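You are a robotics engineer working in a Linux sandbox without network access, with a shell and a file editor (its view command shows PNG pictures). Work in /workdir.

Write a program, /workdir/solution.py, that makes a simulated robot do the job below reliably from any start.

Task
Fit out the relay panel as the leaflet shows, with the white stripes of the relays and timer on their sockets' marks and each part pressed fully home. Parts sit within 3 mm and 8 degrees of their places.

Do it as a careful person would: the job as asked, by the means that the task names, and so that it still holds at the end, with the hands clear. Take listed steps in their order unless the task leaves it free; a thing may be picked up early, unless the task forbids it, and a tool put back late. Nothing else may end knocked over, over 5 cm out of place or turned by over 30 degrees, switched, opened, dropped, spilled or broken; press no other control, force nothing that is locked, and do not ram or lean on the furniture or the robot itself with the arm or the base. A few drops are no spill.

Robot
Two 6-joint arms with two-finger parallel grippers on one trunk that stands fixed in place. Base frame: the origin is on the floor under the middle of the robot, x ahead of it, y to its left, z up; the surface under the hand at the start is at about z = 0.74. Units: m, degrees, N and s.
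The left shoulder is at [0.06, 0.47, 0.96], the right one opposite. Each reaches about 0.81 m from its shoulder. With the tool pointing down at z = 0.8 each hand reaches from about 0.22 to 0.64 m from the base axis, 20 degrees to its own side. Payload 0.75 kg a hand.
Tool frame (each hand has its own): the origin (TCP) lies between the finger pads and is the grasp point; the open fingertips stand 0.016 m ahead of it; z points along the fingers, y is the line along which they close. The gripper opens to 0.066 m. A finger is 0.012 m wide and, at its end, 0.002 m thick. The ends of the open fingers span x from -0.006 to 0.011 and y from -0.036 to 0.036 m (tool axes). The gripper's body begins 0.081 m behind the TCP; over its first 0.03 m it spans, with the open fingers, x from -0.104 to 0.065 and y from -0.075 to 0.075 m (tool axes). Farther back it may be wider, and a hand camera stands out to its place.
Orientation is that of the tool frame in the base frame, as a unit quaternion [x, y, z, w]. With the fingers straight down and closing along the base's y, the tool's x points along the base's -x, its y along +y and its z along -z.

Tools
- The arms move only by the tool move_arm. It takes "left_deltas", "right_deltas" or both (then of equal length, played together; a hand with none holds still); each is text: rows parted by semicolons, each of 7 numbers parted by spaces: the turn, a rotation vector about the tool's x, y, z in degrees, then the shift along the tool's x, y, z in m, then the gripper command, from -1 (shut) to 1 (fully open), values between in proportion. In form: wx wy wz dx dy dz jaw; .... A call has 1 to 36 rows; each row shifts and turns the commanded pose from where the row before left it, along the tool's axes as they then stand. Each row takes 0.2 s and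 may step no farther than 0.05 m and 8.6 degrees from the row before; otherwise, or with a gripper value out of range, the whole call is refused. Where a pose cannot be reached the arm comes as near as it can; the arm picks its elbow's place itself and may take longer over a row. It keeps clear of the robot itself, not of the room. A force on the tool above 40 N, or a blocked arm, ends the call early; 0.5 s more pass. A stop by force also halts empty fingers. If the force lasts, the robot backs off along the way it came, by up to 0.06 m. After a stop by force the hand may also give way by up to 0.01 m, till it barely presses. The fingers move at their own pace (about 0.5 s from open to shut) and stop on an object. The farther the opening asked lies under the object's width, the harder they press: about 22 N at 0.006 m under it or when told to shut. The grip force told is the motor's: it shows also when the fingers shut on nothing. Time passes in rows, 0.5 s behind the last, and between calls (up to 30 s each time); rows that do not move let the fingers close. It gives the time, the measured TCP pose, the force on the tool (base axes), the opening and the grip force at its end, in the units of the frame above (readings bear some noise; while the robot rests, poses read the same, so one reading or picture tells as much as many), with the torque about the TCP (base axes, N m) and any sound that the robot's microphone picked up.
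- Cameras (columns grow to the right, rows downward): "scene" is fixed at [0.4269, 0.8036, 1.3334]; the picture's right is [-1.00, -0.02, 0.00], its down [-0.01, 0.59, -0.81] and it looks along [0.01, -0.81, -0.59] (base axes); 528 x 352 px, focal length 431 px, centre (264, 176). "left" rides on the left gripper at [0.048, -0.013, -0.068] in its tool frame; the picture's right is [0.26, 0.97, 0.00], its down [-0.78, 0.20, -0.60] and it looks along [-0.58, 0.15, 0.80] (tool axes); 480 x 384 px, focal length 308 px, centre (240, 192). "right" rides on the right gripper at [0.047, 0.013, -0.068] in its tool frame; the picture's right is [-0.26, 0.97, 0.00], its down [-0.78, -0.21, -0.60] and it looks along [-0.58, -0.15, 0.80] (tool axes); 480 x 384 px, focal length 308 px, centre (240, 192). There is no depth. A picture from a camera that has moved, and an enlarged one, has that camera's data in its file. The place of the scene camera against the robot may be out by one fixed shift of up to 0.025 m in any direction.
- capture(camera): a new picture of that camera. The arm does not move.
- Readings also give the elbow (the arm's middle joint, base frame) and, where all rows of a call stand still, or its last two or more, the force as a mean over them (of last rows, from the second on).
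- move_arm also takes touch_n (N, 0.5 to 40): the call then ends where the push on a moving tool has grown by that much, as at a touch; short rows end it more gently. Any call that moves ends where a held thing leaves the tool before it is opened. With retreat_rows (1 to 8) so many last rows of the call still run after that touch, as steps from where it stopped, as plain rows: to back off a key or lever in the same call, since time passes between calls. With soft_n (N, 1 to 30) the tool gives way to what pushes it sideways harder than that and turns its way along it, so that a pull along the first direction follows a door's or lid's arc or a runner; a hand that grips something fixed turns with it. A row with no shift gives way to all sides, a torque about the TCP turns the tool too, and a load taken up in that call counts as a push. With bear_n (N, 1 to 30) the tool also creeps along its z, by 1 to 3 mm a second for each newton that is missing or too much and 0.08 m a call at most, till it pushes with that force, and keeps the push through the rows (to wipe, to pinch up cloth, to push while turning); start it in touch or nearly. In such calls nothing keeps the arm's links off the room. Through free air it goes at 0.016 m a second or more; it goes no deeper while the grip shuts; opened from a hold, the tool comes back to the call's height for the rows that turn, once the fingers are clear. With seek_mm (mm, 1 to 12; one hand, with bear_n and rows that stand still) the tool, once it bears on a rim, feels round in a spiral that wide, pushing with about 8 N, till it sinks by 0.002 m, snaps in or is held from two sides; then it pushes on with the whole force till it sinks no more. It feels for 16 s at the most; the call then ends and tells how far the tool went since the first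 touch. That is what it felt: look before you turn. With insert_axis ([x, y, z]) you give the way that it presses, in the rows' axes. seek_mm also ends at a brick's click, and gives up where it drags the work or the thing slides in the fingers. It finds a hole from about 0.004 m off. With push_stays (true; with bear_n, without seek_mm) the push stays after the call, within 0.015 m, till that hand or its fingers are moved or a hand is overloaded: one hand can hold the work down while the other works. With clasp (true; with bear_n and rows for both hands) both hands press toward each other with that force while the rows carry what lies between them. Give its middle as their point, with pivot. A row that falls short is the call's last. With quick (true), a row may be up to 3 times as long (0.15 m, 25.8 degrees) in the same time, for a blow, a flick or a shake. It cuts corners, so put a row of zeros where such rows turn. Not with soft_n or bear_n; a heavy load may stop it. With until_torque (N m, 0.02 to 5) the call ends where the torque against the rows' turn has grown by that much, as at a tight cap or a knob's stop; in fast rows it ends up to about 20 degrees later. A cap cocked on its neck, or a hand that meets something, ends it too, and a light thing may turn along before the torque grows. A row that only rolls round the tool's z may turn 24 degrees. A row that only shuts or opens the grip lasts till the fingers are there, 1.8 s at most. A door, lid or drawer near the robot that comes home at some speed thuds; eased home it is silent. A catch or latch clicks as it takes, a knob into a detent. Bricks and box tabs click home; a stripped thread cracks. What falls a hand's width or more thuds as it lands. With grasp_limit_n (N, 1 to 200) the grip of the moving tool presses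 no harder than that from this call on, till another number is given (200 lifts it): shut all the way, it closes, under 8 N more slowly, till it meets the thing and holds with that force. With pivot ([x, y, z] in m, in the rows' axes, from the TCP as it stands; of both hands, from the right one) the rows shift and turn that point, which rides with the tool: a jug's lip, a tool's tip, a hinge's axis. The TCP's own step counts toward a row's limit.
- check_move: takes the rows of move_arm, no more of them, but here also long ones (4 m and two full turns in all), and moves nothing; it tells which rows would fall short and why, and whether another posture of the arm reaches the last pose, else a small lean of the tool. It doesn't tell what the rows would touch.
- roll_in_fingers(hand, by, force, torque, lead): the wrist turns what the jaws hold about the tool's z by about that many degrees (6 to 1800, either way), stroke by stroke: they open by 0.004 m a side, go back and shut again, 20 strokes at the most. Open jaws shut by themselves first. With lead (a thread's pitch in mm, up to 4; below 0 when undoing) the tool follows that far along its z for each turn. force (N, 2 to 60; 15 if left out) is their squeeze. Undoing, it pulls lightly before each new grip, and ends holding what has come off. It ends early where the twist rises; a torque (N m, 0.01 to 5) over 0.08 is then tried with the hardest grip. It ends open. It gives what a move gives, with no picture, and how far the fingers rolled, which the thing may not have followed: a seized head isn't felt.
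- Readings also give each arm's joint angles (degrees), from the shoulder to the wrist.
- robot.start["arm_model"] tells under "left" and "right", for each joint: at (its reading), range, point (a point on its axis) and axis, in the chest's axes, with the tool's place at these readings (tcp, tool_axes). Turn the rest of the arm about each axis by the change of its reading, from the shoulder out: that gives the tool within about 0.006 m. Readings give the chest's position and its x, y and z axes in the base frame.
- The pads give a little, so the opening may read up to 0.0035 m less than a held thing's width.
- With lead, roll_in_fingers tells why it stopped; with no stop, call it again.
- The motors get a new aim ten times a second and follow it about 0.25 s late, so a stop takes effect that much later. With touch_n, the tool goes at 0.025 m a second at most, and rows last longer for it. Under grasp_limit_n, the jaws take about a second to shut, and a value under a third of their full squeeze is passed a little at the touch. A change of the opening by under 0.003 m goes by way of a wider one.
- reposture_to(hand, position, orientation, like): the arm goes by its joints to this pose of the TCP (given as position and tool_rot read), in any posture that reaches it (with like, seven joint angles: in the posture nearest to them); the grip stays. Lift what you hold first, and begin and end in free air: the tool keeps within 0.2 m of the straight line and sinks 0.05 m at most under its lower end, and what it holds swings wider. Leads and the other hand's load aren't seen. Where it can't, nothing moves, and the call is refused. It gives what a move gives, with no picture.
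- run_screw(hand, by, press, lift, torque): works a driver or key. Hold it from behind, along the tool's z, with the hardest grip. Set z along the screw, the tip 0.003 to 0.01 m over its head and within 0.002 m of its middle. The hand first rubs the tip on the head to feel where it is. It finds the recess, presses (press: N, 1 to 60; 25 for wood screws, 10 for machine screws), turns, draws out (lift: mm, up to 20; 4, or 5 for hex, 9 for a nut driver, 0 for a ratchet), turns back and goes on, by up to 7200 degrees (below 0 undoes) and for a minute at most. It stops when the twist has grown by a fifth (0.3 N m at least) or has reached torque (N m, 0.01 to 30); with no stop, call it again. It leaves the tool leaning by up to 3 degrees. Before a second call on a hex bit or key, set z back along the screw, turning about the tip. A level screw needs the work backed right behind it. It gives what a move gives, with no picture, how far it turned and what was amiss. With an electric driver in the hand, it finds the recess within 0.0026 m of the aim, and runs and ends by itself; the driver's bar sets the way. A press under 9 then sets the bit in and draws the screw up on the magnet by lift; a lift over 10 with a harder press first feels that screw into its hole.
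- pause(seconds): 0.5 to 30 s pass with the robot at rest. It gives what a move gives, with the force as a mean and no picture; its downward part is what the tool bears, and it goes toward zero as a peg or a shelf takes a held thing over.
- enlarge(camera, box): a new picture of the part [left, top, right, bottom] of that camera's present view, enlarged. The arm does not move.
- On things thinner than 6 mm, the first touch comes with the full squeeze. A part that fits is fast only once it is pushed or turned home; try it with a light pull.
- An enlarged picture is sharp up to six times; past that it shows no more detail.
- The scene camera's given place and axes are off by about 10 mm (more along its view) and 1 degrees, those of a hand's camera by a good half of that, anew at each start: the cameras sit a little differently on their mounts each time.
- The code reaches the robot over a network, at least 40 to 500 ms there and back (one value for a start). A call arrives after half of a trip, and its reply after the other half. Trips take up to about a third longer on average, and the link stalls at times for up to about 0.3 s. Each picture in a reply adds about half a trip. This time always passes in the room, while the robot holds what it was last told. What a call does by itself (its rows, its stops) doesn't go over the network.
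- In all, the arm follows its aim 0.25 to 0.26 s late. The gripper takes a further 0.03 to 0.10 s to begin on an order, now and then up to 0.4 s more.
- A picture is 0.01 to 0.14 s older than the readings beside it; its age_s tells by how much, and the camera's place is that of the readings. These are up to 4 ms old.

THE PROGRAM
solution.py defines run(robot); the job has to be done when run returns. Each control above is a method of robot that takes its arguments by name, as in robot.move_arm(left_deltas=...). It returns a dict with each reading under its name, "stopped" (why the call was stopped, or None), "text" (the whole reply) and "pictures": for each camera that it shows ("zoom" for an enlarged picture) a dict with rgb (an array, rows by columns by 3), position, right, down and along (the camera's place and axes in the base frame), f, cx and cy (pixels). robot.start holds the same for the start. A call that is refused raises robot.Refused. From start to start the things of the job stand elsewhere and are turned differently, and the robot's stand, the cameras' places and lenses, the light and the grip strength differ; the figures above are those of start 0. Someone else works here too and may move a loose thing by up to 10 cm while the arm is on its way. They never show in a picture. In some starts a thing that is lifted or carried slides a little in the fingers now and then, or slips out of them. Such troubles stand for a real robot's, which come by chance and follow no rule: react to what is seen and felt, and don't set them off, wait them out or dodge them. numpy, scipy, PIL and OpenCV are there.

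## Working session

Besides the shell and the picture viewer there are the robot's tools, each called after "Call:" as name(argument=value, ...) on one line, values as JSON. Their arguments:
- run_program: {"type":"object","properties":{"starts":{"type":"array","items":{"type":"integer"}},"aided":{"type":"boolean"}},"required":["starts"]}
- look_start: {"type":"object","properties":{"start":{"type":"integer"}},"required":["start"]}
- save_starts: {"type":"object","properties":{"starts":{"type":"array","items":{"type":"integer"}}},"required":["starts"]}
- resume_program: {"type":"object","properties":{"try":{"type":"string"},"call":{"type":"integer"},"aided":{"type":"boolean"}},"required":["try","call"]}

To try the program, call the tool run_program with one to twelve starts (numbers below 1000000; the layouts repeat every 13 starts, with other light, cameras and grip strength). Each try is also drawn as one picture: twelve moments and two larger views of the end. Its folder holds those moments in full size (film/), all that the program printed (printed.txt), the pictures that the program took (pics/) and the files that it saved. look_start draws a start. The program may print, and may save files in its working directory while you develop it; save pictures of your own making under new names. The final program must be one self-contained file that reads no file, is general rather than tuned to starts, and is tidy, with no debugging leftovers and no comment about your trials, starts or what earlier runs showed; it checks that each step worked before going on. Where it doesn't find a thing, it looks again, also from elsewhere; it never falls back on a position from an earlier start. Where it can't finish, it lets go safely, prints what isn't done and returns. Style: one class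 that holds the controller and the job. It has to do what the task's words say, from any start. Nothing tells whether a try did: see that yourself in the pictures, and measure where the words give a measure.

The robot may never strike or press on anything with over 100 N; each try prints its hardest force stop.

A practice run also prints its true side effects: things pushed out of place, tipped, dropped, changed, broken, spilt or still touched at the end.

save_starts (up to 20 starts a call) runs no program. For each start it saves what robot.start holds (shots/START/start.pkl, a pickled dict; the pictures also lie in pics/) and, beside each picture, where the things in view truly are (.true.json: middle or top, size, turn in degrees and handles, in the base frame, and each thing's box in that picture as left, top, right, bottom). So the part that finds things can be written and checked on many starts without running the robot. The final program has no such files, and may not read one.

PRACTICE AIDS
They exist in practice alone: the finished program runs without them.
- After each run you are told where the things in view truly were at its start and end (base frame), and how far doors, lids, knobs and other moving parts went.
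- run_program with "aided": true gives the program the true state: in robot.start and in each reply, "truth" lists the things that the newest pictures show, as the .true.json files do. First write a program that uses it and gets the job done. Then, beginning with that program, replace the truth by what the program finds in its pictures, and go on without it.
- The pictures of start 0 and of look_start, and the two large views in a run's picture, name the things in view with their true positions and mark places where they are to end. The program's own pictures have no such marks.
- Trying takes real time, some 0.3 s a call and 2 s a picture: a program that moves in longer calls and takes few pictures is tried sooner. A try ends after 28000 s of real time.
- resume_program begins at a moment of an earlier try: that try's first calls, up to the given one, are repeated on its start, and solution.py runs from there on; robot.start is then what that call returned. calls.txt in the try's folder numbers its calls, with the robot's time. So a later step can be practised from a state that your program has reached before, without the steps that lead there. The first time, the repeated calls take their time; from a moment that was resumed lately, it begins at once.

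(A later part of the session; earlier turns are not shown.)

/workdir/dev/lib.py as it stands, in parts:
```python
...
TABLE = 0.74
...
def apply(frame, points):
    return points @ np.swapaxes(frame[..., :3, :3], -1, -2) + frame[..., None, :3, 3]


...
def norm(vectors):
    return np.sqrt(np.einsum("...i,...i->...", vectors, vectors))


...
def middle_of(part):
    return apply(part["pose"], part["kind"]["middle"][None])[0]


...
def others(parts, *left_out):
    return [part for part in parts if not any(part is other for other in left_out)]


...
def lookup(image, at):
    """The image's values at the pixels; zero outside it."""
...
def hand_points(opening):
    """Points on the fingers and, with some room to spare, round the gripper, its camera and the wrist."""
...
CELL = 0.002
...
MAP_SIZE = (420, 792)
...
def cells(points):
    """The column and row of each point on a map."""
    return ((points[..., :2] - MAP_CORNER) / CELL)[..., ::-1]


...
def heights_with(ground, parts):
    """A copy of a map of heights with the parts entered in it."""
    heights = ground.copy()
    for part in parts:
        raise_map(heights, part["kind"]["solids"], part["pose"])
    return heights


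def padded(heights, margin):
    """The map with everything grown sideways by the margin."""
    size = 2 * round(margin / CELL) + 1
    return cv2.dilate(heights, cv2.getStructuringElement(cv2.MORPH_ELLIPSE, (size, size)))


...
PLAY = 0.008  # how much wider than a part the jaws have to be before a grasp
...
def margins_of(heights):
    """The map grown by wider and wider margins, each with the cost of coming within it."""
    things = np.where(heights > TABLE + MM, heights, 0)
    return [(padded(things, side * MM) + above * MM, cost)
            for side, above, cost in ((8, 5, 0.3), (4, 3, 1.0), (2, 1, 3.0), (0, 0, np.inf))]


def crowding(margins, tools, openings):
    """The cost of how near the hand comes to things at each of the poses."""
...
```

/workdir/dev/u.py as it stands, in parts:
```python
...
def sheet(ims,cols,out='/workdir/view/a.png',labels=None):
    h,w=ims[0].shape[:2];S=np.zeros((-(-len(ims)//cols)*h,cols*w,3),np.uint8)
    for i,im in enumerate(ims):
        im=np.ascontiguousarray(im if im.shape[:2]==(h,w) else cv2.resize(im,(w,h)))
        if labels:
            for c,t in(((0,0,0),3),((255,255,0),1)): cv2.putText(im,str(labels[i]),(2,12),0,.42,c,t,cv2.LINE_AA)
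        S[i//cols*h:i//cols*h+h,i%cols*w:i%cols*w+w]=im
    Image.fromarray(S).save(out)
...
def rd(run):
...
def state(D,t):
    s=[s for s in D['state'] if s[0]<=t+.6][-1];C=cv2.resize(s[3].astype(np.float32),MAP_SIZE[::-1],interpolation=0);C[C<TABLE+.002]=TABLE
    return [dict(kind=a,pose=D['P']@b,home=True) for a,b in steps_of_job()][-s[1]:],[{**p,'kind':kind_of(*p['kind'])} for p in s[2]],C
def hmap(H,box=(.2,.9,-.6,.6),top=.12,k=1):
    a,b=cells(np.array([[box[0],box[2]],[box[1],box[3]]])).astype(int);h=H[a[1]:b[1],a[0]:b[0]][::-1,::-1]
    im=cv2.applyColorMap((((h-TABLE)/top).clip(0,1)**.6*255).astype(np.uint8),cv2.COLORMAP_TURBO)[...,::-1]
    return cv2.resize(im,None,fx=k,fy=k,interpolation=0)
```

```bash
cd /workdir && cat src/f_grasp.py
```

```text
# ---------------------------------------------------------------- planning grasps

PLAY = 0.008  # how much wider than a part the jaws have to be before a grasp
RELEASE = 0.006  # how far they have to open to let go
REGRASP = 3.0  # the cost of setting a part down and taking it anew


@functools.cache
def grasps_of(shape):
    """Tool poses in a part's frame, the widths that they grip, their costs, and their extra costs at the seat.

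    Where no hand reaches a relay's faces, it is taken by two opposite edges, a little deeper in the fingers.
    """
    if shape == "fuse":
        grips = [((x, 0, z), 0, 13.7, abs(x) / 30 + cost, 0) for x in (-7, 0, 7) for z, cost in ((1, 0), (3.5, 1))]
        grips.append(((0, 0, 2), 90, 50.7, 1, np.inf))
    elif shape == "cover":
        grips = [((0, 0, 32), 0, 12, 0, 0), ((0, 0, 32), 90, 30, 0.3, 0), ((0, 0, 14), 0, 27.9, 0.8, np.inf)]
    elif shape == "plug":
        grips = [((0, 0, 13), 90, 13, 0, 0), ((0, 0, 13), 0, 31, 0.2, 0)]
        grips += [((x, 0, 13), 0, 31, 0.5, 0) for x in (-3, 3)] + [((0, y, 13), 90, 13, 1, np.inf) for y in (-8, 8)]
    else:
        grips = [((0, 0, z), yaw, 32.8, cost, 0) for z, cost in ((30, 0), (41, 0.2)) for yaw in range(0, 360, 90)]
        grips += [(turn("z", yaw)[:3, :3] @ (x, 0, z), yaw, 32.8, 1, np.inf)
                  for x in (-9, 9) for z in (20, 38) for yaw in range(0, 360, 90)]
        grips += [((0, 0, 36), yaw, 45.5, 4, 0) for yaw in range(45, 360, 90)]
    tilts = np.arange(-60, 61, 6) if shape == "fuse" else np.arange(-180, 180, 6)
    tools = np.concatenate([pose(at=np.multiply(point, MM)) @ turn("z", yaw) @ turn("y", 180 + tilts)
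                            @ pose(at=-PAD) @ shift(z=0.004 if yaw % 90 else 0) for point, yaw, *_ in grips])
    widths, costs, at_seat = np.repeat([grip[2:] for grip in grips], len(tilts), 0).T
    return tools, widths * MM, costs, at_seat


def alike(kind, frame, roll=48):
    """The poses in which the part fills the same room and serves the same."""
    if kind["shape"] == "fuse":
        level = frame @ turn("x", np.degrees(np.arctan2(-frame[2, 1], frame[2, 2])))
        return combined(level, turn("x", np.arange(-roll, roll + 1, 8)), turn("z", [0, 180]))
    return frame @ turn("z", [0] if kind["shape"] == "relay" else [0, 180])


def margins_of(heights):
    """The map grown by wider and wider margins, each with the cost of coming within it."""
    things = np.where(heights > TABLE + MM, heights, 0)
    return [(padded(things, side * MM) + above * MM, cost)
            for side, above, cost in ((8, 5, 0.3), (4, 3, 1.0), (2, 1, 3.0), (0, 0, np.inf))]


def crowding(margins, tools, openings):
    """The cost of how near the hand comes to things at each of the poses."""
    costs = np.zeros(len(tools))
    for opening in np.unique(openings):
        points, index = hand_points(opening).astype(np.float32), np.flatnonzero(openings == opening)
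        for some in np.array_split(index, len(index) // 500 + 1):
            placed = apply(tools[some].astype(np.float32), points)
            column, row = np.moveaxis(np.rint(cells(placed)).astype(int), -1, 0)
            cell = row.clip(0, MAP_SIZE[0] - 1) * MAP_SIZE[1] + column.clip(0, MAP_SIZE[1] - 1)
            for heights, cost in margins:
                costs[some[(placed[..., 2] < heights.ravel()[cell]).any(1)]] = cost
            costs[some[placed[..., 2].min(1) < TABLE - MM]] = np.inf
    return costs


def effort(hand, margins, tools, openings):
    """The cost of taking the hand to each of the poses; infinite where it can't go."""
    costs = np.full(tools.shape[:-2], np.inf)
    openings = np.broadcast_to(openings, costs.shape)
    upright = (tools[..., 2, 2] < -0.3) & (openings <= FULL_OPENING)
    costs[upright] = 1.5 * strain(hand, tools[upright]) + 2 * (1 + tools[upright][:, 2, 2])
    within = np.isfinite(costs)
    costs[within] += crowding(margins, tools[within], openings[within])
    return costs


def efforts(margins, tools, openings):
    """The same for both hands."""
    return np.array([effort(hand, margins, tools, openings) for hand in SIDE])


def pick_options(part, margins):
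    """The cost of each hand's each grasp on a loose part, the tool's pose for it and the opening it needs.

    Where nothing better is left, the jaws meet the part askew and turn it; the wider it is, the less they can.
    Grasps that have failed cost more.
    """
    kind, middle = part["kind"], pose(at=middle_of(part))
    grasps, widths, own, _ = grasps_of(kind["shape"])
    skews, same = np.array([0, -10, 10, -20, 20, -32, 32, -44, 44]), alike(kind, part["pose"], 24)
    tools = combined(middle @ turn("z", skews) @ inverse(middle), same)[:, None] @ grasps
    skews = np.radians(np.repeat(np.abs(skews), len(same)))[:, None]
    openings = widths / np.cos(skews) + 0.016 * np.tan(skews) + PLAY
    openings[skews > np.radians(np.select([widths > 0.04, widths > 0.02], [0, 25], 45))] = np.inf
    costs = efforts(margins, tools, openings) + skews * (1 + 300 * widths) + own
    for failed in part.get("failed", ()):
        costs += 3 * ramp(norm(tools[..., :3, :3] - failed[:3, :3]).max(-1), 0.8, 0.2)
    best, each = costs.argmin(1), np.arange(len(grasps))
    return costs.min(1), tools[best, each], openings[best, each]


def rests_for(kind, panel, heights, avoid):
    """Poses in which a part may be set down in between, away from some places, and the cost of each."""
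    plan, yaws = ground_plan(), turn("z", np.arange(0, 360, 30))
    taken = np.any([norm(plan - place[:2]) < 0.06 for place in avoid], 0)
    room = cv2.distanceTransform(((heights < TABLE + MM) & ~taken).astype(np.uint8), cv2.DIST_L2, 3) * CELL
    room = np.minimum(room, plan[..., 0] - BENCH_EDGE - 0.02)
    reaches = [norm(plan - SHOULDER[hand][:2]) for hand in SIDE]
    spots = []
    for far in (np.maximum(*reaches).clip(0.57), np.abs(reaches[0] - 0.48), np.abs(reaches[1] - 0.48)):
        worth = 8 * np.minimum(room, 0.05) + np.minimum(room, 0.09) - far - 0.3 * norm(plan - panel[:2, 3])
        spots.append(plan[np.unravel_index(worth.argmax(), worth.shape)])
    ways = [(np.eye(4), 0.5 if kind["shape"] in ("fuse", "cover") else 2.5)]
    if kind["shape"] == "cover":
        ways += [(turn("x", side), 1) for side in (-90, 90)]
    elif kind["shape"] != "fuse":
        ways += [(turn("y", 90) @ turn("z", side), 1)
                 for side in range(0, 360, 90 if kind["shape"] == "relay" else 180)]
    ways = [(way @ pose(at=-kind["middle"]), cost) for way, cost in ways]
    rests = [(shift(*spot, TABLE - lowest(kind, way)) @ yaw @ way, cost)
             for spot in spots for way, cost in ways for yaw in yaws]
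    holes, turns = {"relay": (RELAY_RESTS, range(0, 360, 15)), "plug": (PLUG_RESTS, (90, 270))}.get(
        kind["shape"], ((), ()))
    for x, y in holes:
        hole = panel @ shift(x * MM, y * MM, HOLDER_TOP * MM)
        around = norm(plan - hole[:2, 3]) < 0.028
        if heights[around].max() < hole[2, 3] + MM and not (taken & around).any():
            rests += [(hole @ turn("z", angle), 0.5) for angle in turns]
    return tuple(map(np.array, zip(*rests)))


def seat_is_free(seated, parts):
    """Whether no loose part lies where the seated one is to be."""
    loose = heights_with(np.zeros(MAP_SIZE, np.float32), [part for part in parts if not part.get("home")])
    return headroom(padded(loose, 0.002), seated["pose"], seated["kind"]["rough"]["points"]) > 0


def seat_costs(seated, margins):
    """The cost of seating a part with each hand's each grasp."""
    grasps, widths, _, at_seat = grasps_of(seated["kind"]["shape"])
    return efforts(margins, alike(seated["kind"], seated["pose"])[:, None] @ grasps, widths + RELEASE).min(1) + at_seat


def plan_move(part, seated, parts, ground, panel, before=(), avoid=()):
    """The best grasp with which to start a loose part on its way to its seat, by way of rests if need be.

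    If other parts have to be seated before it, it is only set aside.
    """
    kind = part["kind"]
    grasps, widths, own, _ = grasps_of(kind["shape"])
    heights = heights_with(ground, others(parts, part))
    margins = margins_of(heights)
    picks, tools, openings = pick_options(part, margins)
    direct = seat_costs(seated, margins_of(heights_with(ground, before)) if before else margins)
    barred = direct.min() == np.inf or not (before or seat_is_free(seated, others(parts, part)))
    if barred or picks.min() == np.inf:
        return {"cost": np.inf, "part": part, "barred": barred}
    rests, rest_costs = rests_for(kind, panel, heights, avoid)
    at_rest, by_rest = efforts(margins, rests[:, None] @ grasps, widths + PLAY), direct
    for _ in range(3):
        onward = (at_rest + own + np.minimum(direct, by_rest)[:, None]).min((0, 2)) + rest_costs + REGRASP
        by_rest = (at_rest + onward[:, None]).min(1)
    costs = picks + (by_rest if before else np.minimum(direct, by_rest))
    best = np.unravel_index(costs.argmin(), costs.shape)
    return {"cost": costs[best], "part": part, "barred": False, "hand": list(SIDE)[best[0]], "tool": tools[best],
            "grasp": grasps[best[1]], "opening": openings[best], "width": widths[best[1]], "margins": margins,
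            "seated": None if before else seated, "rests": rests, "onward": onward}


def in_the_way(move, suspects, seated, parts, ground, panel):
    """Those of the suspects without which a move would be much easier, and the places that the hand then needs."""
    def replanned(gone):
        return plan_move(move["part"], seated, others(parts, *gone), ground, panel)

    freed, obstacles = replanned(suspects), suspects
    if not (freed["cost"] < move["cost"] - 3 or freed["barred"] < move["barred"]):
        return [], []
    for part in suspects[::-1]:
        plan = replanned(others(obstacles, part))
        if plan["cost"] <= freed["cost"] + 2 and plan["barred"] <= freed["barred"]:
            obstacles = others(obstacles, part)
    points = apply(freed["tool"], hand_points(freed["opening"])[::9]) if freed["cost"] < np.inf else np.zeros((0, 3))
    return obstacles, points[points[:, 2] < TABLE + 0.08]


def next_move(to_do, parts, ground, panel):
    """What to take next: a part for the next seat, or else one that has to be set aside first.

    That is one which stands in the way, or one which would be hard to reach once this seat is filled.
    An infinite cost means that the part has to be dragged; its neighbours are set aside before that.
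    """
    def aside(part, most_moves, avoid):
        turn_of = next((k for k, later in enumerate(to_do) if k and later["kind"] is part["kind"]), None)
        if turn_of is None or part.get("moves", 0) >= most_moves:
            return {"cost": np.inf, "part": part, "barred": True}
        return plan_move(part, to_do[turn_of], parts, ground, panel, to_do[:turn_of], [*avoid, middle_of(part)])

    def pick_cost(part, around):
        return pick_options(part, margins_of(heights_with(ground, others(around, part))))[0].min()

    def shut_in_later(part):
        if norm(middle_of(part) - middle_of(seated) - [0.07, 0, 0]) > 0.16:
            return False
        later = pick_cost(part, others(parts, best["part"]) + [seated])
        return later > 4 and pick_cost(part, parts) < later - 2.5

    seated, loose = to_do[0], [part for part in parts if not part.get("home")]
    moves = [plan_move(part, seated, parts, ground, panel) for part in loose if part["kind"] is seated["kind"]]
    best = min(moves, key=lambda move: (move["cost"], move["barred"]))
    places = np.array([middle_of(best["part"]), middle_of(seated)])
    near = sorted(others(loose, best["part"]), key=lambda part: norm(places - middle_of(part)).min())
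    if best["cost"] > 9 and near:
        obstacles, room = in_the_way(best, near[:4], seated, parts, ground, panel)
        for move in (aside(part, 2 if best["cost"] < np.inf else 5, [*places, *room]) for part in obstacles):
            if move["cost"] < np.inf or (best["barred"] and not move["barred"]):
                return move
    if best["barred"]:
        raise RuntimeError("no hand reaches the seat")
    for part in near:
        if (best["cost"] == np.inf and norm(middle_of(part) - places[0]) < 0.12) or shut_in_later(part):
            move = aside(part, 2, places)
            if move["cost"] < np.inf:
                return move
    return best


def destination(move, failed, aimed_at):
    """Where the held part best goes, as it now lies in the hand: to its seat, or to a rest on the way."""
    part, places, costs = move["part"], move["rests"], move["onward"].clip(0, 60)
    if move["seated"]:
        seats = alike(part["kind"], move["seated"]["pose"])
        places, costs = np.concatenate([places, seats]), np.r_[costs, np.zeros(len(seats))]
    tools, opening = places @ inverse(part["in_hand"]), move["width"] + RELEASE
    costs = costs + np.min([effort(move["hand"], move["margins"], shift(z=lift * MM) @ tools, opening) + lift
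                            for lift in (0, 2, 5, 12)], 0)
    for place, extra in [(place, 3) for place in failed] + [(place, -1.5) for place in aimed_at]:
        costs += extra * (np.abs(places - place).max((1, 2)) < 0.6) * (norm(places[:, :3, 3] - place[:3, 3]) < 0.01)
    if costs.min() == np.inf:
        raise RuntimeError("the part lies badly in the fingers")
    return {"kind": part["kind"], "pose": places[costs.argmin()], "home": costs.argmin() >= len(move["rests"])}


# ---------------------------------------------------------------- planning work with the shut fingertips

def fingertip_poses(point, heading, tilts):
    """Poses that put the shut fingertips on a point: for each tilt, from all sides."""
    return pose(at=point) @ turn("z", heading + np.arange(0, 360, 15)) @ turn("y", 180 + tilts)[:, None] @ pose(at=-TIP)


def press_plan(part, margins):
    """The hand and the pose with which the shut fingertips best press on the middle of a part's top."""
    top = middle_of(part) + UP * (part["kind"]["fine"]["corners"][:, 2].max() - part["kind"]["middle"][2])
    heading = np.degrees(np.arctan2(part["pose"][1, 0], part["pose"][0, 0]))
    tools = fingertip_poses(top, heading, np.arange(-60, 61, 5)).reshape(-1, 4, 4)
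    costs = efforts(margins, tools, 0)
    hand, best = np.unravel_index(costs.argmin(), costs.shape)
    if costs[hand, best] == np.inf:
        raise RuntimeError("no finger reaches the part's top")
    return list(SIDE)[hand], tools[best]


def routes(tolls):
    """For each cell of a grid, the cost of the cheapest way to it from the middle one."""
    costs = np.full(tolls.shape, np.inf)
    costs[len(tolls) // 2, len(tolls) // 2] = 0
    for _ in range(2 * len(tolls)):
        costs = np.minimum(costs, ndimage.grey_erosion(costs, structure=-np.hypot(*np.mgrid[-1:2, -1:2])) + tolls)
    return costs


def drag_plan(part, heights):
    """The hand and the poses with which a fingertip best drags a part, by its top, to where a grasp reaches it."""
    margins, points = margins_of(heights), apply(part["pose"], part["kind"]["rough"]["points"])
    moves = shift(*np.mgrid[-20:21, -20:21] * 0.007)
    placed = apply(moves, points)
    rubbing = (placed[..., 2] < lookup(margins[2][0], cells(placed)) - 3 * MM).sum(-1)
    free = rubbing <= rubbing[20, 20] * ramp(norm(moves[..., :3, 3]), 0.03, 0.01)
    free &= placed[..., 0].min(-1) >= min(points[:, 0].min(), BENCH_EDGE + 0.03)
    own = ndimage.grey_erosion(heights_with(np.zeros(MAP_SIZE, np.float32), [part]), 3)
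    top = np.c_[ground_plan()[own > 0], own[own > 0] + MM]
    top = top[top[:, 2] > np.median(top[:, 2]) - MM]
    top = top[np.argsort(norm(top - top.mean(0)))[::len(top) // 14 + 1]]
    tools = np.hstack([fingertip_poses(spot, 5 * k, np.arange(-56, 57, 7)) for k, spot in enumerate(top)])
    ways = []
    for hand, costs in zip(SIDE, efforts(margins, tools, 0) + np.linspace(0, 2, tools.shape[1])):
        for tool in tools[np.arange(len(tools)), costs.argmin(1)][costs.min(1) < np.inf]:
            tolls = np.full(free.shape, np.inf)
            tolls[free] = effort(hand, margins, moves[free] @ tool, 0)
            ways.append((hand, tool, routes(tolls)))
    lengths = np.min([costs for *_, costs in ways] + [np.full(free.shape, np.inf)], 0)
    goals = np.argwhere((lengths < np.inf) & (norm(moves[..., :3, 3]) > 0.015))
    if not len(goals):
        raise RuntimeError("no grasp and no fingertip reaches the part")

    def worth(goal):
        there = {"kind": part["kind"], "pose": moves[goal] @ part["pose"]}
        reach = min(norm(middle_of(there) - SHOULDER[hand]) for hand in SIDE)
        return min(pick_options(there, margins)[0].min(), 30 * reach) + 0.03 * lengths[goal]

    trail = [min(map(tuple, goals[np.random.default_rng(0).permutation(len(goals))[:120]]), key=worth)]
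    hand, tool, costs = min(ways, key=lambda way: way[2][trail[0]])
    while costs[trail[-1]] > 0:
        row, column = trail[-1]
        around = np.pad(costs, 1, constant_values=np.inf)[row:row + 3, column:column + 3]
        trail.append(tuple(np.add(trail[-1], divmod(around.argmin(), 3)) - 1))
    return hand, np.array([moves[cell] for cell in trail[::-1]]) @ tool
```

```bash
cd /workdir && cat dev/u.py && cat dev/t_raw.py && sed -n 1,175p src/d_arm.py
```

```text
import os; os.environ['OPENBLAS_NUM_THREADS']='1'
import sys,pickle,time,glob
from PIL import Image
for _f in sorted(glob.glob('/workdir/src/*.py')): exec(compile(open(_f).read(),_f,'exec'))
np.set_printoptions(precision=2,suppress=True,linewidth=170)
U=np.array([1e3]*3+[57.3]*3)
def draw(view,items,scale=1,box=None,col=(255,0,255)):
    im=cv2.resize(view['rgb'],None,fx=scale,fy=scale,interpolation=cv2.INTER_CUBIC)
    fr=cv2.resize(view['free'],im.shape[1::-1],interpolation=cv2.INTER_NEAREST);im[fr==0]=im[fr==0]//2+np.uint8([50,0,0])
    for model,T in items:
        M=inverse(view['camera'])@T;idx=visible_edges(model,inverse(M)[:3,3]);Y=apply(M,model['points'][idx])
        for u,v in (project(view,Y[Y[:,2]>0.01])+0.5)*scale-0.5:
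            if abs(u)<1e4 and abs(v)<1e4: cv2.circle(im,(int(u*16),int(v*16)),10,col,-1,cv2.LINE_AA,4)
    if box is not None: im=im[int(box[1]*scale):int(box[3]*scale),int(box[0]*scale):int(box[2]*scale)]
    return im
def crop(view,p,half=0.05,n=200):
    Y=apply(inverse(view['camera']),np.array([p]))[0];c=project(view,Y);k=n/2/(half*view['f']/Y[2])
    A=np.array([[k,0,n/2-k*c[0]],[0,k,n/2-k*c[1]]])
    return dict(balance=view.get('balance'),burnt=view.get('burnt'),rgb=cv2.warpAffine(view['rgb'],A,(n,n),flags=cv2.INTER_CUBIC),free=cv2.warpAffine(view['free'],A,(n,n),flags=cv2.INTER_NEAREST),camera=view['camera'],f=view['f']*k,centre=A@np.r_[view['centre'],1])
def sheet(ims,cols,out='/workdir/view/a.png',labels=None):
    h,w=ims[0].shape[:2];S=np.zeros((-(-len(ims)//cols)*h,cols*w,3),np.uint8)
    for i,im in enumerate(ims):
        im=np.ascontiguousarray(im if im.shape[:2]==(h,w) else cv2.resize(im,(w,h)))
        if labels:
            for c,t in(((0,0,0),3),((255,255,0),1)): cv2.putText(im,str(labels[i]),(2,12),0,.42,c,t,cv2.LINE_AA)
        S[i//cols*h:i//cols*h+h,i%cols*w:i%cols*w+w]=im
    Image.fromarray(S).save(out)
def nominal(start,h):
    m=start['arm_model'][h];u,_,vt=np.linalg.svd(np.array(m['tool_axes']).T)
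    return inverse(pose(u@vt,np.array(m['tcp'])+[0,0,.96]))@camera_of(start['pictures'][h])
def kind_named(n):
    if 'timer' in n: return kind_of('relay','grey')
    if 'fuse cover' in n: return kind_of('cover','grey')
    for s in('fuse','plug','relay'):
        if n.endswith(s): return kind_of(s,n.split()[0])
def truths(P,T):
    d=P[:3,3]-[round((P[0,3]-.03)/.05)*.05+.03,round((P[1,3]-.01)/.05)*.05+.01,.74];out=[]
    for t in T:
        if kind_named(t['name']) and not any(norm(t['centre']+d-o[1])<.01 for o in out): out.append((kind_named(t['name']),t['centre']+d,t))
    return out

def unpack(v):
    if v['rgb'].ndim==1: v['rgb']=cv2.imdecode(v['rgb'],1);v['free']=cv2.imdecode(v['free'],0)
    return v
def load(k):
    P,V,T=pickle.load(open(f'/workdir/dev/sv/{k}.pkl','rb'))
    for v in V: unpack(v);v['burnt']=(v['rgb'].max(2)>=248).mean()>.2
    for h in SIDE:
        W=[v for v in V if v['hand']==h];b=balance_of(W,P)
        for v in W: v['balance']=b
    return P,V,T,raise_map(bare_map(),STATION,P)
def nm(kd): return kd['colour'][:3]+kd['shape'][0].upper()
def rd(run):
    f=open(glob.glob(f'/workdir/runs/{run}/data.pkl')[0],'rb');D={'view':[],'fit':[],'state':[],'move':[],'cal':[]}
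    while 1:
        try: x=pickle.load(f)
        except Exception: break
        D[x[0]].append(x[1] if x[0]=='view' else x[1:])
    if D['cal']:
        D['P']=D['cal'][0][0];D['ns']=len(D['cal'][0][1]);D['fx']=raise_map(bare_map(),STATION,D['P'])
        for v,(c,b) in zip(D['view'],D['cal'][0][1]): v['camera']=c;v['balance']=b
    return D
def state(D,t):
    s=[s for s in D['state'] if s[0]<=t+.6][-1];C=cv2.resize(s[3].astype(np.float32),MAP_SIZE[::-1],interpolation=0);C[C<TABLE+.002]=TABLE
    return [dict(kind=a,pose=D['P']@b,home=True) for a,b in steps_of_job()][-s[1]:],[{**p,'kind':kind_of(*p['kind'])} for p in s[2]],C
def hmap(H,box=(.2,.9,-.6,.6),top=.12,k=1):
    a,b=cells(np.array([[box[0],box[2]],[box[1],box[3]]])).astype(int);h=H[a[1]:b[1],a[0]:b[0]][::-1,::-1]
    im=cv2.applyColorMap((((h-TABLE)/top).clip(0,1)**.6*255).astype(np.uint8),cv2.COLORMAP_TURBO)[...,::-1]
    return cv2.resize(im,None,fx=k,fy=k,interpolation=0)
"""RUN cols size n...: raw crops round fits"""
exec(open('/workdir/dev/u.py').read())
ims=[];L=[];size=int(sys.argv[3]);D=rd(sys.argv[1])
for a in sys.argv[4:]:
    if '_' in a: D=rd(a);continue
    n=int(a);v=unpack(D['view'][n]);m=None
    for w,V,s,c,T,g in D['fit']:
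        for k,cam in V:
            if k==n: v['camera']=cam;m=middle_of(dict(kind=kind_of(s,c),pose=T))
    ims.append((crop(v,m,.045,size) if size and m is not None else v)['rgb']);L.append(n)
sheet(ims,int(sys.argv[2]),labels=L)


# ---------------------------------------------------------------- the arms' geometry

SIDE = {"left": 1, "right": -1}
OTHER = {"left": "right", "right": "left"}
SHOULDER = {hand: np.array([0.06, 0.47 * side, 0.96]) for hand, side in SIDE.items()}
ELBOW_AHEAD, UPPER_ARM, FOREARM, HAND = 0.0595, 0.3, 0.3, 0.1997
STRETCH = 0.602  # the farthest that a wrist gets from its shoulder
FULL_OPENING = 0.066

# For each joint: its angle when the arm is drawn back, its greatest angle, and its stiffness in N m per radian.
PARKED = np.array([0.0, -35, 115, 0, 90, 0])
JOINT_ENDS = np.array([170, 69.8, 170, 170, 122, 173])
SPRINGS = np.array([80, 330, 280, 65, 110, 30])

# Points in the tool's frame: where the pads grip, where the fingers end, and about where the camera sits.
PAD = np.array([3.5, 0, 11]) * MM
TIP = np.array([3.5, 0, 16]) * MM
CAMERA = np.array([48, 0, -68]) * MM


def forward(hand, angles):
    """Tool pose for joint angles in degrees."""
    waist, shoulder, elbow, twist, wrist, roll = np.moveaxis(angles, -1, 0)
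    return (shift(*SHOULDER[hand]) @ turn("z", waist) @ turn("y", shoulder) @ shift(ELBOW_AHEAD, 0, UPPER_ARM)
            @ turn("y", elbow) @ shift(z=FOREARM) @ turn("z", twist) @ turn("y", wrist) @ turn("z", roll)
            @ shift(z=HAND))


def wrist_of(hand, tool):
    """The wrist's place, from the shoulder."""
    return tool[..., :3, 3] - HAND * tool[..., :3, 2] - SHOULDER[hand]


def joints(hand, tool):
    """Joint angles for a tool pose; a pose out of reach is drawn toward the shoulder."""
    x, y, z = np.moveaxis(wrist_of(hand, tool), -1, 0)
    out = np.minimum(np.hypot(x, y), np.sqrt(np.maximum(STRETCH ** 2 - z ** 2, 0)))
    upper, kink = np.hypot(ELBOW_AHEAD, UPPER_ARM), np.arctan2(ELBOW_AHEAD, UPPER_ARM)
    bend = np.arccos(np.clip((out ** 2 + z ** 2 - upper ** 2 - FOREARM ** 2) / (2 * upper * FOREARM), -1, 1))
    lean = np.arctan2(out, z) - np.arctan2(FOREARM * np.sin(bend), upper + FOREARM * np.cos(bend))
    waist = np.arctan2(y, x)
    forearm = turn("z", np.degrees(waist)) @ turn("y", np.degrees(lean + bend))
    rest = np.swapaxes(forearm, -1, -2) @ tool
    return np.degrees(np.stack([waist, lean - kink, bend + kink, np.arctan2(rest[..., 1, 2], rest[..., 0, 2]),
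                                np.arccos(np.clip(rest[..., 2, 2], -1, 1)),
                                np.arctan2(rest[..., 2, 1], -rest[..., 2, 0])], -1))


def strain(hand, tool):
    """How near a pose takes the arm to its limits: 0 is easy, infinite is out of reach."""
    waist, shoulder, elbow, twist, wrist, roll = np.moveaxis(joints(hand, tool), -1, 0)
    near = np.array([ramp(norm(wrist_of(hand, tool)), 0.54, 0.595), ramp(np.abs(waist), 90, 110),
                     ramp(shoulder, 63, 69.5), ramp(elbow, 130, 150), ramp(np.abs(twist), 60, 120),
                     ramp(wrist, 35, 14), ramp(wrist, 105, 120), ramp(np.abs(roll), 150, 168)])
    return np.where(near.max(0) < 1, (near ** 2).sum(0), np.inf)


def droop(angles):
    """How far gravity pulls each joint past its command, after a move downward."""
    shoulder, elbow, _, wrist = np.moveaxis(np.radians(angles[..., 1:5]), -1, 0)
    reach = np.stack([np.sin(shoulder + 0.2), np.sin(shoulder + elbow), np.sin(shoulder + elbow + wrist)], -1)
    return reach @ np.array([[0, 0.5, 0, 0, 0, 0], [0, 0.3, 0.1, 0, 0, 0], [0, 0.1, 0.1, 0, 0.1, 0]])


def flexing(hand, angles, force):
    """By how many degrees a force on the tool bends each of the soft joints."""
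    levers = (forward(hand, angles + 0.01 * np.eye(6)) - forward(hand, angles))[:, :3, 3] / np.radians(0.01)
    return np.degrees(levers @ force / SPRINGS)


def pushing(hand, tool, depth):
    """The pose to aim at, about `depth` lower, so that the soft joints push straight down from this one."""
    angles = joints(hand, tool)
    bend = flexing(hand, angles, -0.1 * UP)
    return forward(hand, angles + bend * depth / (forward(hand, angles) - forward(hand, angles + bend))[2, 3])


def between(a, b, shares):
    """Poses along the straight way from a to b."""
    return a @ nudge(offset(a, b) * np.asarray(shares)[:, None])


def paced(path, stride):
    """Picks the rows of a move from a finely divided path, so that it starts and ends gently."""
    steps = offset(path[:-1], path[1:])
    along = np.r_[0, np.cumsum(np.maximum(norm(steps[:, :3]) / stride, norm(steps[:, 3:]) / np.radians(7.5)))]
    count = int(along[-1]) + 4
    pace = np.minimum(np.minimum(np.arange(1, count + 1) / 2, np.arange(count, 0, -1) / 4), 1)
    place = np.interp(np.cumsum(pace) / pace.sum() * along[-1], along, np.arange(len(path)))
    index = np.minimum(place.astype(int), len(steps) - 1)
    return path[index] @ nudge(steps[index] * (place - index)[:, None])


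def arm_points(hand, tool):
    """Points along the middle of an arm, from its shoulder to its tool."""
    angles = joints(hand, tool)
    elbow = turn("z", angles[..., 0]) @ turn("y", angles[..., 1]) @ shift(ELBOW_AHEAD, 0, UPPER_ARM)
    knots = [0 * elbow[..., :3, 3], elbow[..., :3, 3], wrist_of(hand, tool), tool[..., :3, 3] - SHOULDER[hand]]
    return SHOULDER[hand] + np.concatenate([np.linspace(a, b, 6, axis=-2) for a, b in zip(knots, knots[1:])], -2)


def arms_apart(hand, tools, other):
    """For each pose of a hand, how near the middle of its arm comes to that of the other arm."""
    return norm(arm_points(hand, tools)[:, :, None] - arm_points(OTHER[hand], other)).min((1, 2))


def finger_plane(tool):
    """The steepest way up along which the fingers slide past what lies between them."""
    return unit(UP - tool[:3, 1] * tool[2, 1])


def hand_solids(opening):
    """The fingers, the gripper with its cameras and the wrist, in the tool's frame."""
    return finger_solids(opening) + [
        block(0, 0, 48, opening / MM + 64, -72, -50, "black"), block(-7, 0, 64, 162, -98, -72, "black"),
        block(56, 0, 24, 56, -92, -64, "black"), block(-82, 0, 80, 50, -140, -92, "black"),
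        block(-12, 0, 64, 66, -240, -98, "black")]


def hand_points(opening):
    """Points on the fingers and, with some room to spare, round the gripper, its camera and the wrist."""
    def grid(x0, x1, y0, y1, z, step):
        xs, ys = (np.linspace(a, b, int((b - a) / step) + 2) for a, b in ((x0, x1), (y0, y1)))
        return [(x, y, z) for x in xs for y in ys]

    levels, spans = (-72, -47, -28, 17), ((-33, -33, -19, -1), (33, 33, 18, 8), (0, 2, 4, 0), (36, 32, 23, 2))
    finger = np.array([point for z in (17, 14, 11, 8, 4, 0, -5, -10, -16, -22, -28, -37, -47, -60)
                       for point in grid(*(np.interp(z, levels, span) for span in spans), z, 10)])
    finger = finger * MM + [0, opening / 2, 0]
    body = (grid(-44, 30, -86, 86, -67, 13) + grid(-44, 30, -86, 86, -100, 22) + grid(42, 71, -30, 30, -63, 13)
            + grid(42, 71, -30, 30, -90, 15) + grid(-110, -50, -29, 29, -89, 15) + grid(-127, -60, -29, 29, -108, 20))
    for z in (-130, -165, -200, -235):
        body += grid(-48, 35, -40, 40, z, 28)
    return np.vstack([finger, finger * [1, -1, 1], np.array(body) * MM])


# ---------------------------------------------------------------- calibration

JOINT_DOUBT = [0.9, 0.5, 0.5, 3.0, 2.5, 3.0]
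MOUNT_DOUBT = [0.15 * MM] * 3 + [np.radians(0.3)] * 3


def panel_pose(errors):
    return shift(errors[0], errors[1], TABLE) @ turn("z", errors[2])


def arm_errors(errors, hand):
    """A hand's joint offsets and the nudge of its camera, out of all the calibrated numbers."""
    return errors[3:].reshape(2, 2, 6)[list(SIDE).index(hand)]


def calibrate(errors, mounts, sightings):
    """Finds the panel's place and the arms' errors that explain where the cameras saw the panel."""
    doubt = np.r_[1, 1, 30, (JOINT_DOUBT + MOUNT_DOUBT) * 2]
    stacks = {hand: [np.array(column) for column in zip(*seen)] for hand, seen in sightings.items() if seen}

    def misfits(guess):
        rows = []
        for hand, (angles, cameras, scales) in stacks.items():
            offsets, mount = arm_errors(guess, hand)
            expected = forward(hand, angles + offsets) @ nudge(mount) @ mounts[hand]
            rows.append(scales @ offset(expected, panel_pose(guess) @ cameras)[..., None])
        return np.concatenate(rows)[..., 0]

    for outlier in (1e6, 100, 20):
        now = misfits(errors)
        rates = np.array([(misfits(errors + step) - now).ravel() / 1e-4 for step in np.diag(doubt) * 1e-4])
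        weighted = rates * np.repeat(1 / (1 + (now ** 2).sum(1) / outlier), 6)
        errors = errors - doubt * np.linalg.solve(weighted @ rates.T + np.eye(len(doubt)),
                                                  weighted @ now.ravel() + errors / doubt)
    return errors
```

```bash
cd /workdir && cat src/d_map.py | sed -n 1,80p; cd dev && python3 t_raw.py 038_start139 1 700 115
```

```text
# ---------------------------------------------------------------- maps of the bench

CELL = 0.002
MAP_CORNER = np.array([0.15, -0.8])
MAP_SIZE = (420, 792)
BENCH_EDGE = 0.23
COARSE = 2
LEVELS = np.array([1, 7, 13, 20, 28, 37, 48, 62, 80, 105, 140, 190, 270]) * MM
SIGNS = ("red", "green", "blue", "yellow", "orange", "grey", "black", "thing")


def cells(points):
    """The column and row of each point on a map."""
    return ((points[..., :2] - MAP_CORNER) / CELL)[..., ::-1]


@functools.cache
def ground_plan(step=1):
    """The x and y of each cell of a map."""
    return np.moveaxis(np.mgrid[:MAP_SIZE[0]:step, :MAP_SIZE[1]:step], 0, -1) * CELL + MAP_CORNER


def bare_map():
    """The bench, and the robot's own base at its near edge."""
    heights = np.full(MAP_SIZE, TABLE, np.float32)
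    heights[:int((0.19 - MAP_CORNER[0]) / CELL)] = 0.84
    return heights


def raise_map(heights, solids, frame):
    """Enters the solids, standing at this pose, in a map of heights."""
    for rings, _ in solids:
        rings = apply(frame, rings)
        normals, anchors = facets(rings)
        at = cells(rings.reshape(-1, 3))[:, ::-1]
        box = tuple(slice(*np.clip([int(low), int(high) + 2], 0, size))
                    for low, high, size in zip(at.min(0), at.max(0), MAP_SIZE))
        ground = np.moveaxis(np.mgrid[box], 0, -1) * CELL + MAP_CORNER
        rise = np.where(np.abs(normals[:, 2]) < 1e-6, 1e-6, normals[:, 2])
        level = ((normals * anchors).sum(1) - ground @ normals[:, :2].T) / rise
        top, bottom = level[..., rise > 0].min(-1), level[..., rise < 0].max(-1)
        heights[box] = np.maximum(heights[box], np.where(top > bottom, top, 0))
    return heights


def heights_with(ground, parts):
    """A copy of a map of heights with the parts entered in it."""
    heights = ground.copy()
    for part in parts:
        raise_map(heights, part["kind"]["solids"], part["pose"])
    return heights


def padded(heights, margin):
    """The map with everything grown sideways by the margin."""
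    size = 2 * round(margin / CELL) + 1
    return cv2.dilate(heights, cv2.getStructuringElement(cv2.MORPH_ELLIPSE, (size, size)))


def headroom(heights, frames, points):
    """How far the points stand above the map, at the least, for each of the poses."""
    placed = apply(frames, points)
    return (placed[..., 2] - np.maximum(lookup(heights, cells(placed).clip(0)), TABLE)).min(-1)


def cast_votes(views):
    """For points over the bench: the share of the views that show each colour there, and how many views do."""
    plan = ground_plan(COARSE)
    votes = np.zeros((len(LEVELS), *plan.shape[:2], len(SIGNS) + 1), np.uint16)
    for view in views:
        rgb = cv2.GaussianBlur(view["rgb"], (0, 0), 1.0)
        like = likeness(view, rgb)
        bench = like["mat"] + like["wood"] * (1 - like["yellow"]) * (1 - like["orange"])
        like["thing"] = 1 - bench * ramp(unrest(rgb, 5), 0.24, 0.12)
        layers = np.dstack([like[name] for name in SIGNS] + [view["free"]]) * view["free"][..., None] * 100
        layers = [np.ascontiguousarray(three, np.uint8) for three in np.dsplit(layers, 3)]
        for level, tally in zip(LEVELS, votes):
            to_bench = np.array([[0, CELL * COARSE, MAP_CORNER[0]], [CELL * COARSE, 0, MAP_CORNER[1]],
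```

```bash
cd /workdir/dev && cat > t_pop.py <<'E'
exec(open('/workdir/dev/u.py').read())
ims=[]
for run,t0,t1 in (('038_start139',876,889),('037_start126',895,911),('036_start113',1212,1229),('035_start100',1807,1824)):
    D=rd(run);to_do,parts,C=state(D,t0+1)
    fit=[p for p in parts if p.get('home')]
    Hf=heights_with(np.full(MAP_SIZE,TABLE-.05,np.float32),[p for p in fit if p['kind']['shape']=='cover'])
    print(run)
    for m in D['move']:
        h,o,rp,tool,F,t,op=m
        if t1-8<t<=t1+3 and h=='right':
            r=[]
            for pad in (0,.002,.004,.008):
                pts=hand_points(op);pl=apply(tool,pts);hr=pl[:,2]-lookup(padded(Hf,pad),cells(pl).clip(0));i=hr.argmin();r.append((round(hr[i]*1e3,1),(pts[i]*1e3).round()))
            print('%.1f'%t,tool[:3,3]*1e3,'z',tool[:3,2],'y',tool[:3,1],'op',op,F,r[0],r[2])
    im=hmap(heights_with(D['fx'],parts),box=(.42,.62,-.14,.08),k=5).copy()
    m=[m for m in D['move'] if m[0]=='right' and m[5]<t1-1.2][-1]
    pl=apply(m[3],hand_points(m[6]));pl=pl[pl[:,2]<.81]
    for p in pl: cv2.circle(im,(int((.08-p[1])/CELL*5),int((.62-p[0])/CELL*5)),2,(255,255,255),-1)
    ims.append(im)
sheet(ims,2,out='/workdir/view/b.png')
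E
python3 t_pop.py
```

```text
038_start139
883.1 [508.17   4.03 788.38] z [ 0.21  0.39 -0.89] y [-0.93  0.38 -0.06] op 0.0528 [-1.9, -1.0, 1.7] (np.float64(25.4), array([ 61.,  -6., -63.])) (np.float64(21.1), array([ 71.,  -6., -63.]))
884.2 [508.49   4.22 786.08] z [ 0.21  0.39 -0.89] y [-0.93  0.38 -0.06] op 0.0528 [-0.4, -1.8, 1.4] (np.float64(23.1), array([ 61.,  -6., -63.])) (np.float64(18.8), array([ 71.,  -6., -63.]))
885.9 [507.64   3.78 766.36] z [ 0.21  0.38 -0.9 ] y [-0.93  0.37 -0.05] op 0.0528 [-5.7, -5.9, 2.8] (np.float64(4.3), array([ 61.,  -6., -63.])) (np.float64(0.1), array([ 71.,  -6., -63.]))
887.0 [508.17   4.57 766.48] z [ 0.21  0.39 -0.9 ] y [-0.93  0.37 -0.05] op 0.0528 [-5.7, -5.4, 1.6] (np.float64(4.1), array([ 61.,  -6., -63.])) (np.float64(-0.1), array([ 71.,  -6., -63.]))
888.5 [511.51   3.33 766.91] z [ 0.21  0.39 -0.89] y [-0.92  0.38 -0.05] op 0.03 [-5.8, -6.1, 2.1] (np.float64(-0.1), array([ 17., -18., -22.])) (np.float64(-4.9), array([ 15., -18., -16.]))
890.2 [504.34   5.11 818.55] z [ 0.18  0.38 -0.91] y [-0.93  0.37 -0.03] op 0.03 [0.4, 2.1, -3.8] (np.float64(51.9), array([ 17., -18., -22.])) (np.float64(42.3), array([ 14., -24., -10.]))
037_start126
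904.5 [506.7    7.41 792.19] z [ 0.18  0.29 -0.94] y [-0.93  0.36 -0.07] op 0.0529 [0.3, 0.9, 2.6] (np.float64(35.4), array([ 71.,  -6., -63.])) (np.float64(34.6), array([ 71.,   6., -63.]))
905.5 [506.1    6.53 785.48] z [ 0.18  0.29 -0.94] y [-0.93  0.36 -0.07] op 0.0529 [-2.6, -3.3, 3.2] (np.float64(29.3), array([ 71.,  -6., -63.])) (np.float64(29.3), array([ 71.,  -6., -63.]))
907.1 [506.88   7.34 771.69] z [ 0.18  0.29 -0.94] y [-0.93  0.36 -0.07] op 0.0529 [1.4, 1.7, 2.1] (np.float64(15.2), array([ 71.,  -6., -63.])) (np.float64(14.3), array([ 71.,   6., -63.]))
908.1 [506.8    7.14 767.59] z [ 0.18  0.29 -0.94] y [-0.93  0.36 -0.07] op 0.0529 [-0.3, -0.8, 1.7] (np.float64(11.2), array([ 71.,  -6., -63.])) (np.float64(10.4), array([ 71.,   6., -63.]))
909.5 [507.6    6.25 766.9 ] z [ 0.18  0.29 -0.94] y [-0.93  0.35 -0.07] op 0.0301 [-7.6, -6.8, 2.8] (np.float64(3.0), array([ 17., -19., -22.])) (np.float64(-2.2), array([ 15., -18., -16.]))
911.1 [503.07   2.74 815.22] z [ 0.15  0.27 -0.95] y [-0.94  0.34 -0.05] op 0.0301 [1.6, 1.1, -3.3] (np.float64(46.5), array([ 15., -18., -16.])) (np.float64(36.9), array([ 13., -22.,  -5.]))
036_start113
1221.1 [508.16   5.34 784.63] z [ 0.19  0.32 -0.93] y [-0.93  0.36 -0.07] op 0.0528 [-0.8, -1.1, 1.9] (np.float64(25.4), array([ 71.,  -6., -63.])) (np.float64(25.4), array([ 71.,  -6., -63.]))
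1222.8 [507.32   4.4  764.93] z [ 0.19  0.31 -0.93] y [-0.93  0.37 -0.07] op 0.0528 [-6.8, -6.5, 5.9] (np.float64(6.4), array([ 71.,  -6., -63.])) (np.float64(6.4), array([ 71.,  -6., -63.]))
1223.8 [509.15   5.69 764.85] z [ 0.19  0.31 -0.93] y [-0.93  0.37 -0.07] op 0.0528 [-8.7, -9.1, 5.4] (np.float64(5.7), array([ 71.,  -6., -63.])) (np.float64(5.7), array([ 71.,  -6., -63.]))
1224.9 [510.93   7.02 765.04] z [ 0.19  0.31 -0.93] y [-0.93  0.37 -0.07] op 0.0525 [-7.1, -8.0, 5.7] (np.float64(5.9), array([ 71.,  -6., -63.])) (np.float64(5.0), array([ 71.,   6., -63.]))
1226.2 [511.26   7.19 764.85] z [ 0.2   0.32 -0.93] y [-0.93  0.37 -0.07] op 0.0525 [-0.4, -0.8, 11.9] (np.float64(5.3), array([ 71.,  -6., -63.])) (np.float64(4.5), array([ 71.,   6., -63.]))
1227.7 [516.5    4.05 765.58] z [ 0.2   0.32 -0.92] y [-0.93  0.37 -0.07] op 0.0307 [2.0, -0.3, 8.6] (np.float64(2.5), array([ 33.,  25., -47.])) (np.float64(2.5), array([ 33.,  25., -47.]))
1229.3 [503.2    4.41 810.27] z [ 0.16  0.3  -0.94] y [-0.93  0.35 -0.05] op 0.0307 [1.3, 0.6, -3.4] (np.float64(46.1), array([ 17., -19., -22.])) (np.float64(35.6), array([ 14., -18., -10.]))
035_start100
1817.1 [508.1    7.39 786.2 ] z [ 0.2   0.31 -0.93] y [-0.93  0.36 -0.08] op 0.0459 [0.0, 0.5, 3.0] (np.float64(26.9), array([ 71.,  -6., -63.])) (np.float64(22.4), array([ 17., -26., -22.]))
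1818.9 [507.36   6.76 765.09] z [ 0.2   0.3  -0.93] y [-0.93  0.36 -0.08] op 0.0459 [-7.3, -8.9, 3.0] (np.float64(6.7), array([ 71.,  -6., -63.])) (np.float64(1.5), array([ 17., -26., -22.]))
1820.2 [507.35   6.86 765.08] z [ 0.2   0.3  -0.93] y [-0.93  0.36 -0.08] op 0.0459 [-7.2, -6.7, 4.6] (np.float64(6.8), array([ 71.,  -6., -63.])) (np.float64(1.5), array([ 17., -26., -22.]))
1821.5 [508.86   8.38 762.29] z [ 0.2   0.3  -0.93] y [-0.93  0.36 -0.08] op 0.0459 [-6.4, -6.5, 2.0] (np.float64(3.8), array([ 71.,  -6., -63.])) (np.float64(3.8), array([ 71.,  -6., -63.]))
1823.2 [511.7    6.26 761.91] z [ 0.2   0.31 -0.93] y [-0.93  0.36 -0.08] op 0.03 [-6.2, -7.1, 4.0] (np.float64(0.0), array([ 33.,  17., -47.])) (np.float64(-7.5), array([ 15., -18., -16.]))
1825.2 [504.29   6.   812.12] z [ 0.17  0.28 -0.94] y [-0.93  0.35 -0.06] op 0.03 [1.3, 0.8, -3.0] (np.float64(48.3), array([ 17., -18., -22.])) (np.float64(38.2), array([ 14., -24., -10.]))
```

View /workdir/view/b.png

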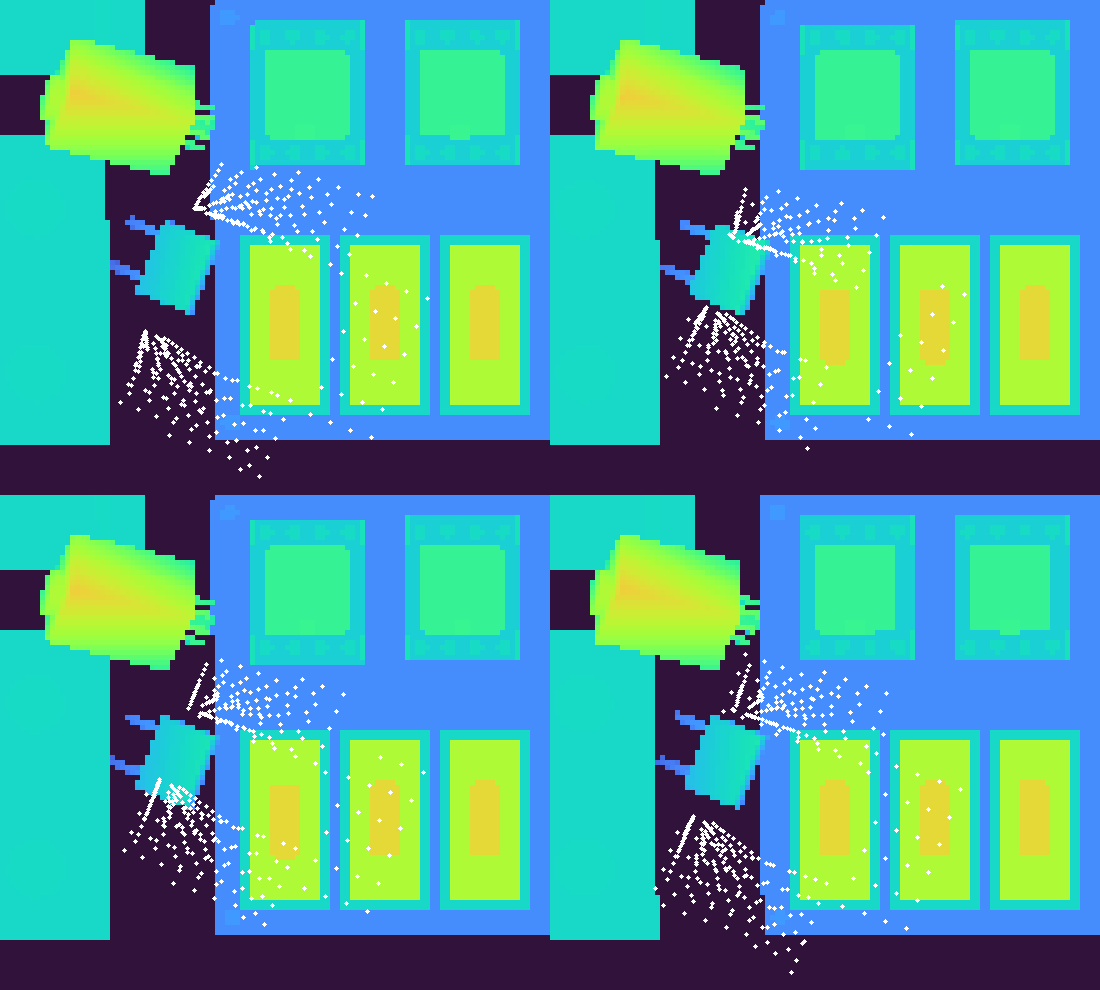

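```bash
cd /workdir && nproc && cat dev/rep.py && cd dev && cat > t_shut.py <<'E'
exec(open('/workdir/dev/u.py').read())
cv2.setNumThreads(1)
import re
for d in sorted(glob.glob('/workdir/runs/'+sys.argv[1])):
    run=d.split('/')[-1];D=rd(run);L=open(d+'/log.txt').read().splitlines()
    t0=None
    for l in L:
        w=l.split()
        if '==== MOVE' in l: t0=float(w[0]);name=w[3:7];mid=np.array(re.findall(r'\[(.*?)\]',l)[0].split(),float)/1e3
        if len(w)>1 and w[1]=='shut' and t0:
            to_do,parts,C=state(D,t0);part=min(parts,key=lambda p:norm(middle_of(p)-mid))
            ms=[m for m in D['move'] if m[0]==name[3] and t0<m[5]<=float(w[0])+.6]
            tool,op=ms[-2][3],ms[-2][6];wd=float(w[3])/1e3
            M=margins_of(heights_with(np.maximum(D['fx'],C),others(parts,part)))
            c=crowding(M,np.array([tool]*2),np.array([wd+PLAY,wd]))
            if c[1]>c[0]: print(run,t0,name,'op %.0f wd %.0f'%(op*1e3,wd*1e3),c,' '.join(w[1:]))
E
python3 t_shut.py '03[678]_*'
```

```text
2
"""replace(file, name, text): swaps a top-level def or a method by name"""
import re
def put(p,text):
    p='/workdir/src/'+p;s=open(p).read()
    ind=re.match(r'\n*( *)',text).group(1)
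    for chunk in re.split(r'\n+(?=%sdef )'%ind,text.strip('\n')):
        name=re.match(r' *def (\w+)',chunk).group(1)
        m=re.search(r'^%sdef %s\(.*?(?=\n+%s[^ \n]|\n*\Z)'%(ind,name,' {0,%d}'%len(ind)),s,re.S|re.M)
        s=s[:m.start()]+chunk+s[m.end():] if m else s.rstrip('\n')+('\n\n' if ind else '\n\n\n')+chunk+'\n'
    open(p,'w').write(s)
def sub(p,*pairs):
    p='/workdir/src/'+p if '/' not in p else p;s=open(p).read()
    for a,b in zip(pairs[::2],pairs[1::2]):
        assert a in s,a
        s=s.replace(a,b)
    open(p,'w').write(s)
036_start113 1211.0 ['blue', 'plug', '5.87', 'right'] op 52 wd 31 [1. 3.] shut 30.70 31.00 [-1.4 -7.7 -1.8] 33.50
036_start115 544.0 ['green', 'fuse', '6.58', 'right'] op 22 wd 14 [1. 3.] shut 13.00 13.70 [-1.5 0.4 0.3] 28.00
036_start119 357.0 ['green', 'fuse', '5.15', 'right'] op 36 wd 14 [1. 3.] shut 20.10 13.70 [-0.2 0.5 0.3] 32.80
037_start125 1145.0 ['black', 'plug', '0.38', 'left'] op 35 wd 13 [0.  0.3] shut 12.00 13.00 [-0.2 -0. 0.7] 33.50
037_start128 542.0 ['green', 'fuse', '6.58', 'right'] op 22 wd 14 [1. 3.] shut 13.00 13.70 [-0.8 -0.2 -0.9] 26.00
038_start135 707.0 ['red', 'fuse', '0.79', 'left'] op 29 wd 14 [0.  0.3] shut 13.00 13.70 [-0.9 -0.3 -0.2] 21.80
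038_start138 1041.0 ['black', 'plug', '0.38', 'left'] op 35 wd 13 [0.  0.3] shut 12.00 13.00 [-1.1 0.5 1.2] 33.00
038_start139 447.0 ['green', 'fuse', '0.63', 'right'] op 22 wd 14 [0.  0.3] shut 12.80 13.70 [1.3 0.4 0.3] 32.60
038_start139 876.0 ['blue', 'plug', '5.24', 'right'] op 53 wd 31 [ 3. inf] shut 30.00 31.00 [ 0.3 -3.6 -1.5] 33.10
038_start144 1874.0 ['blue', 'relay', '9.84', 'right'] op 55 wd 33 [1. 3.] shut 32.20 32.80 [-0.8 -0.1 0. ] 32.50
038_start157 1589.0 ['blue', 'relay', '10.32', 'right'] op 55 wd 33 [0.3 1. ] shut 32.20 32.80 [ 0.2 -0.1 -0.7] 32.80
```

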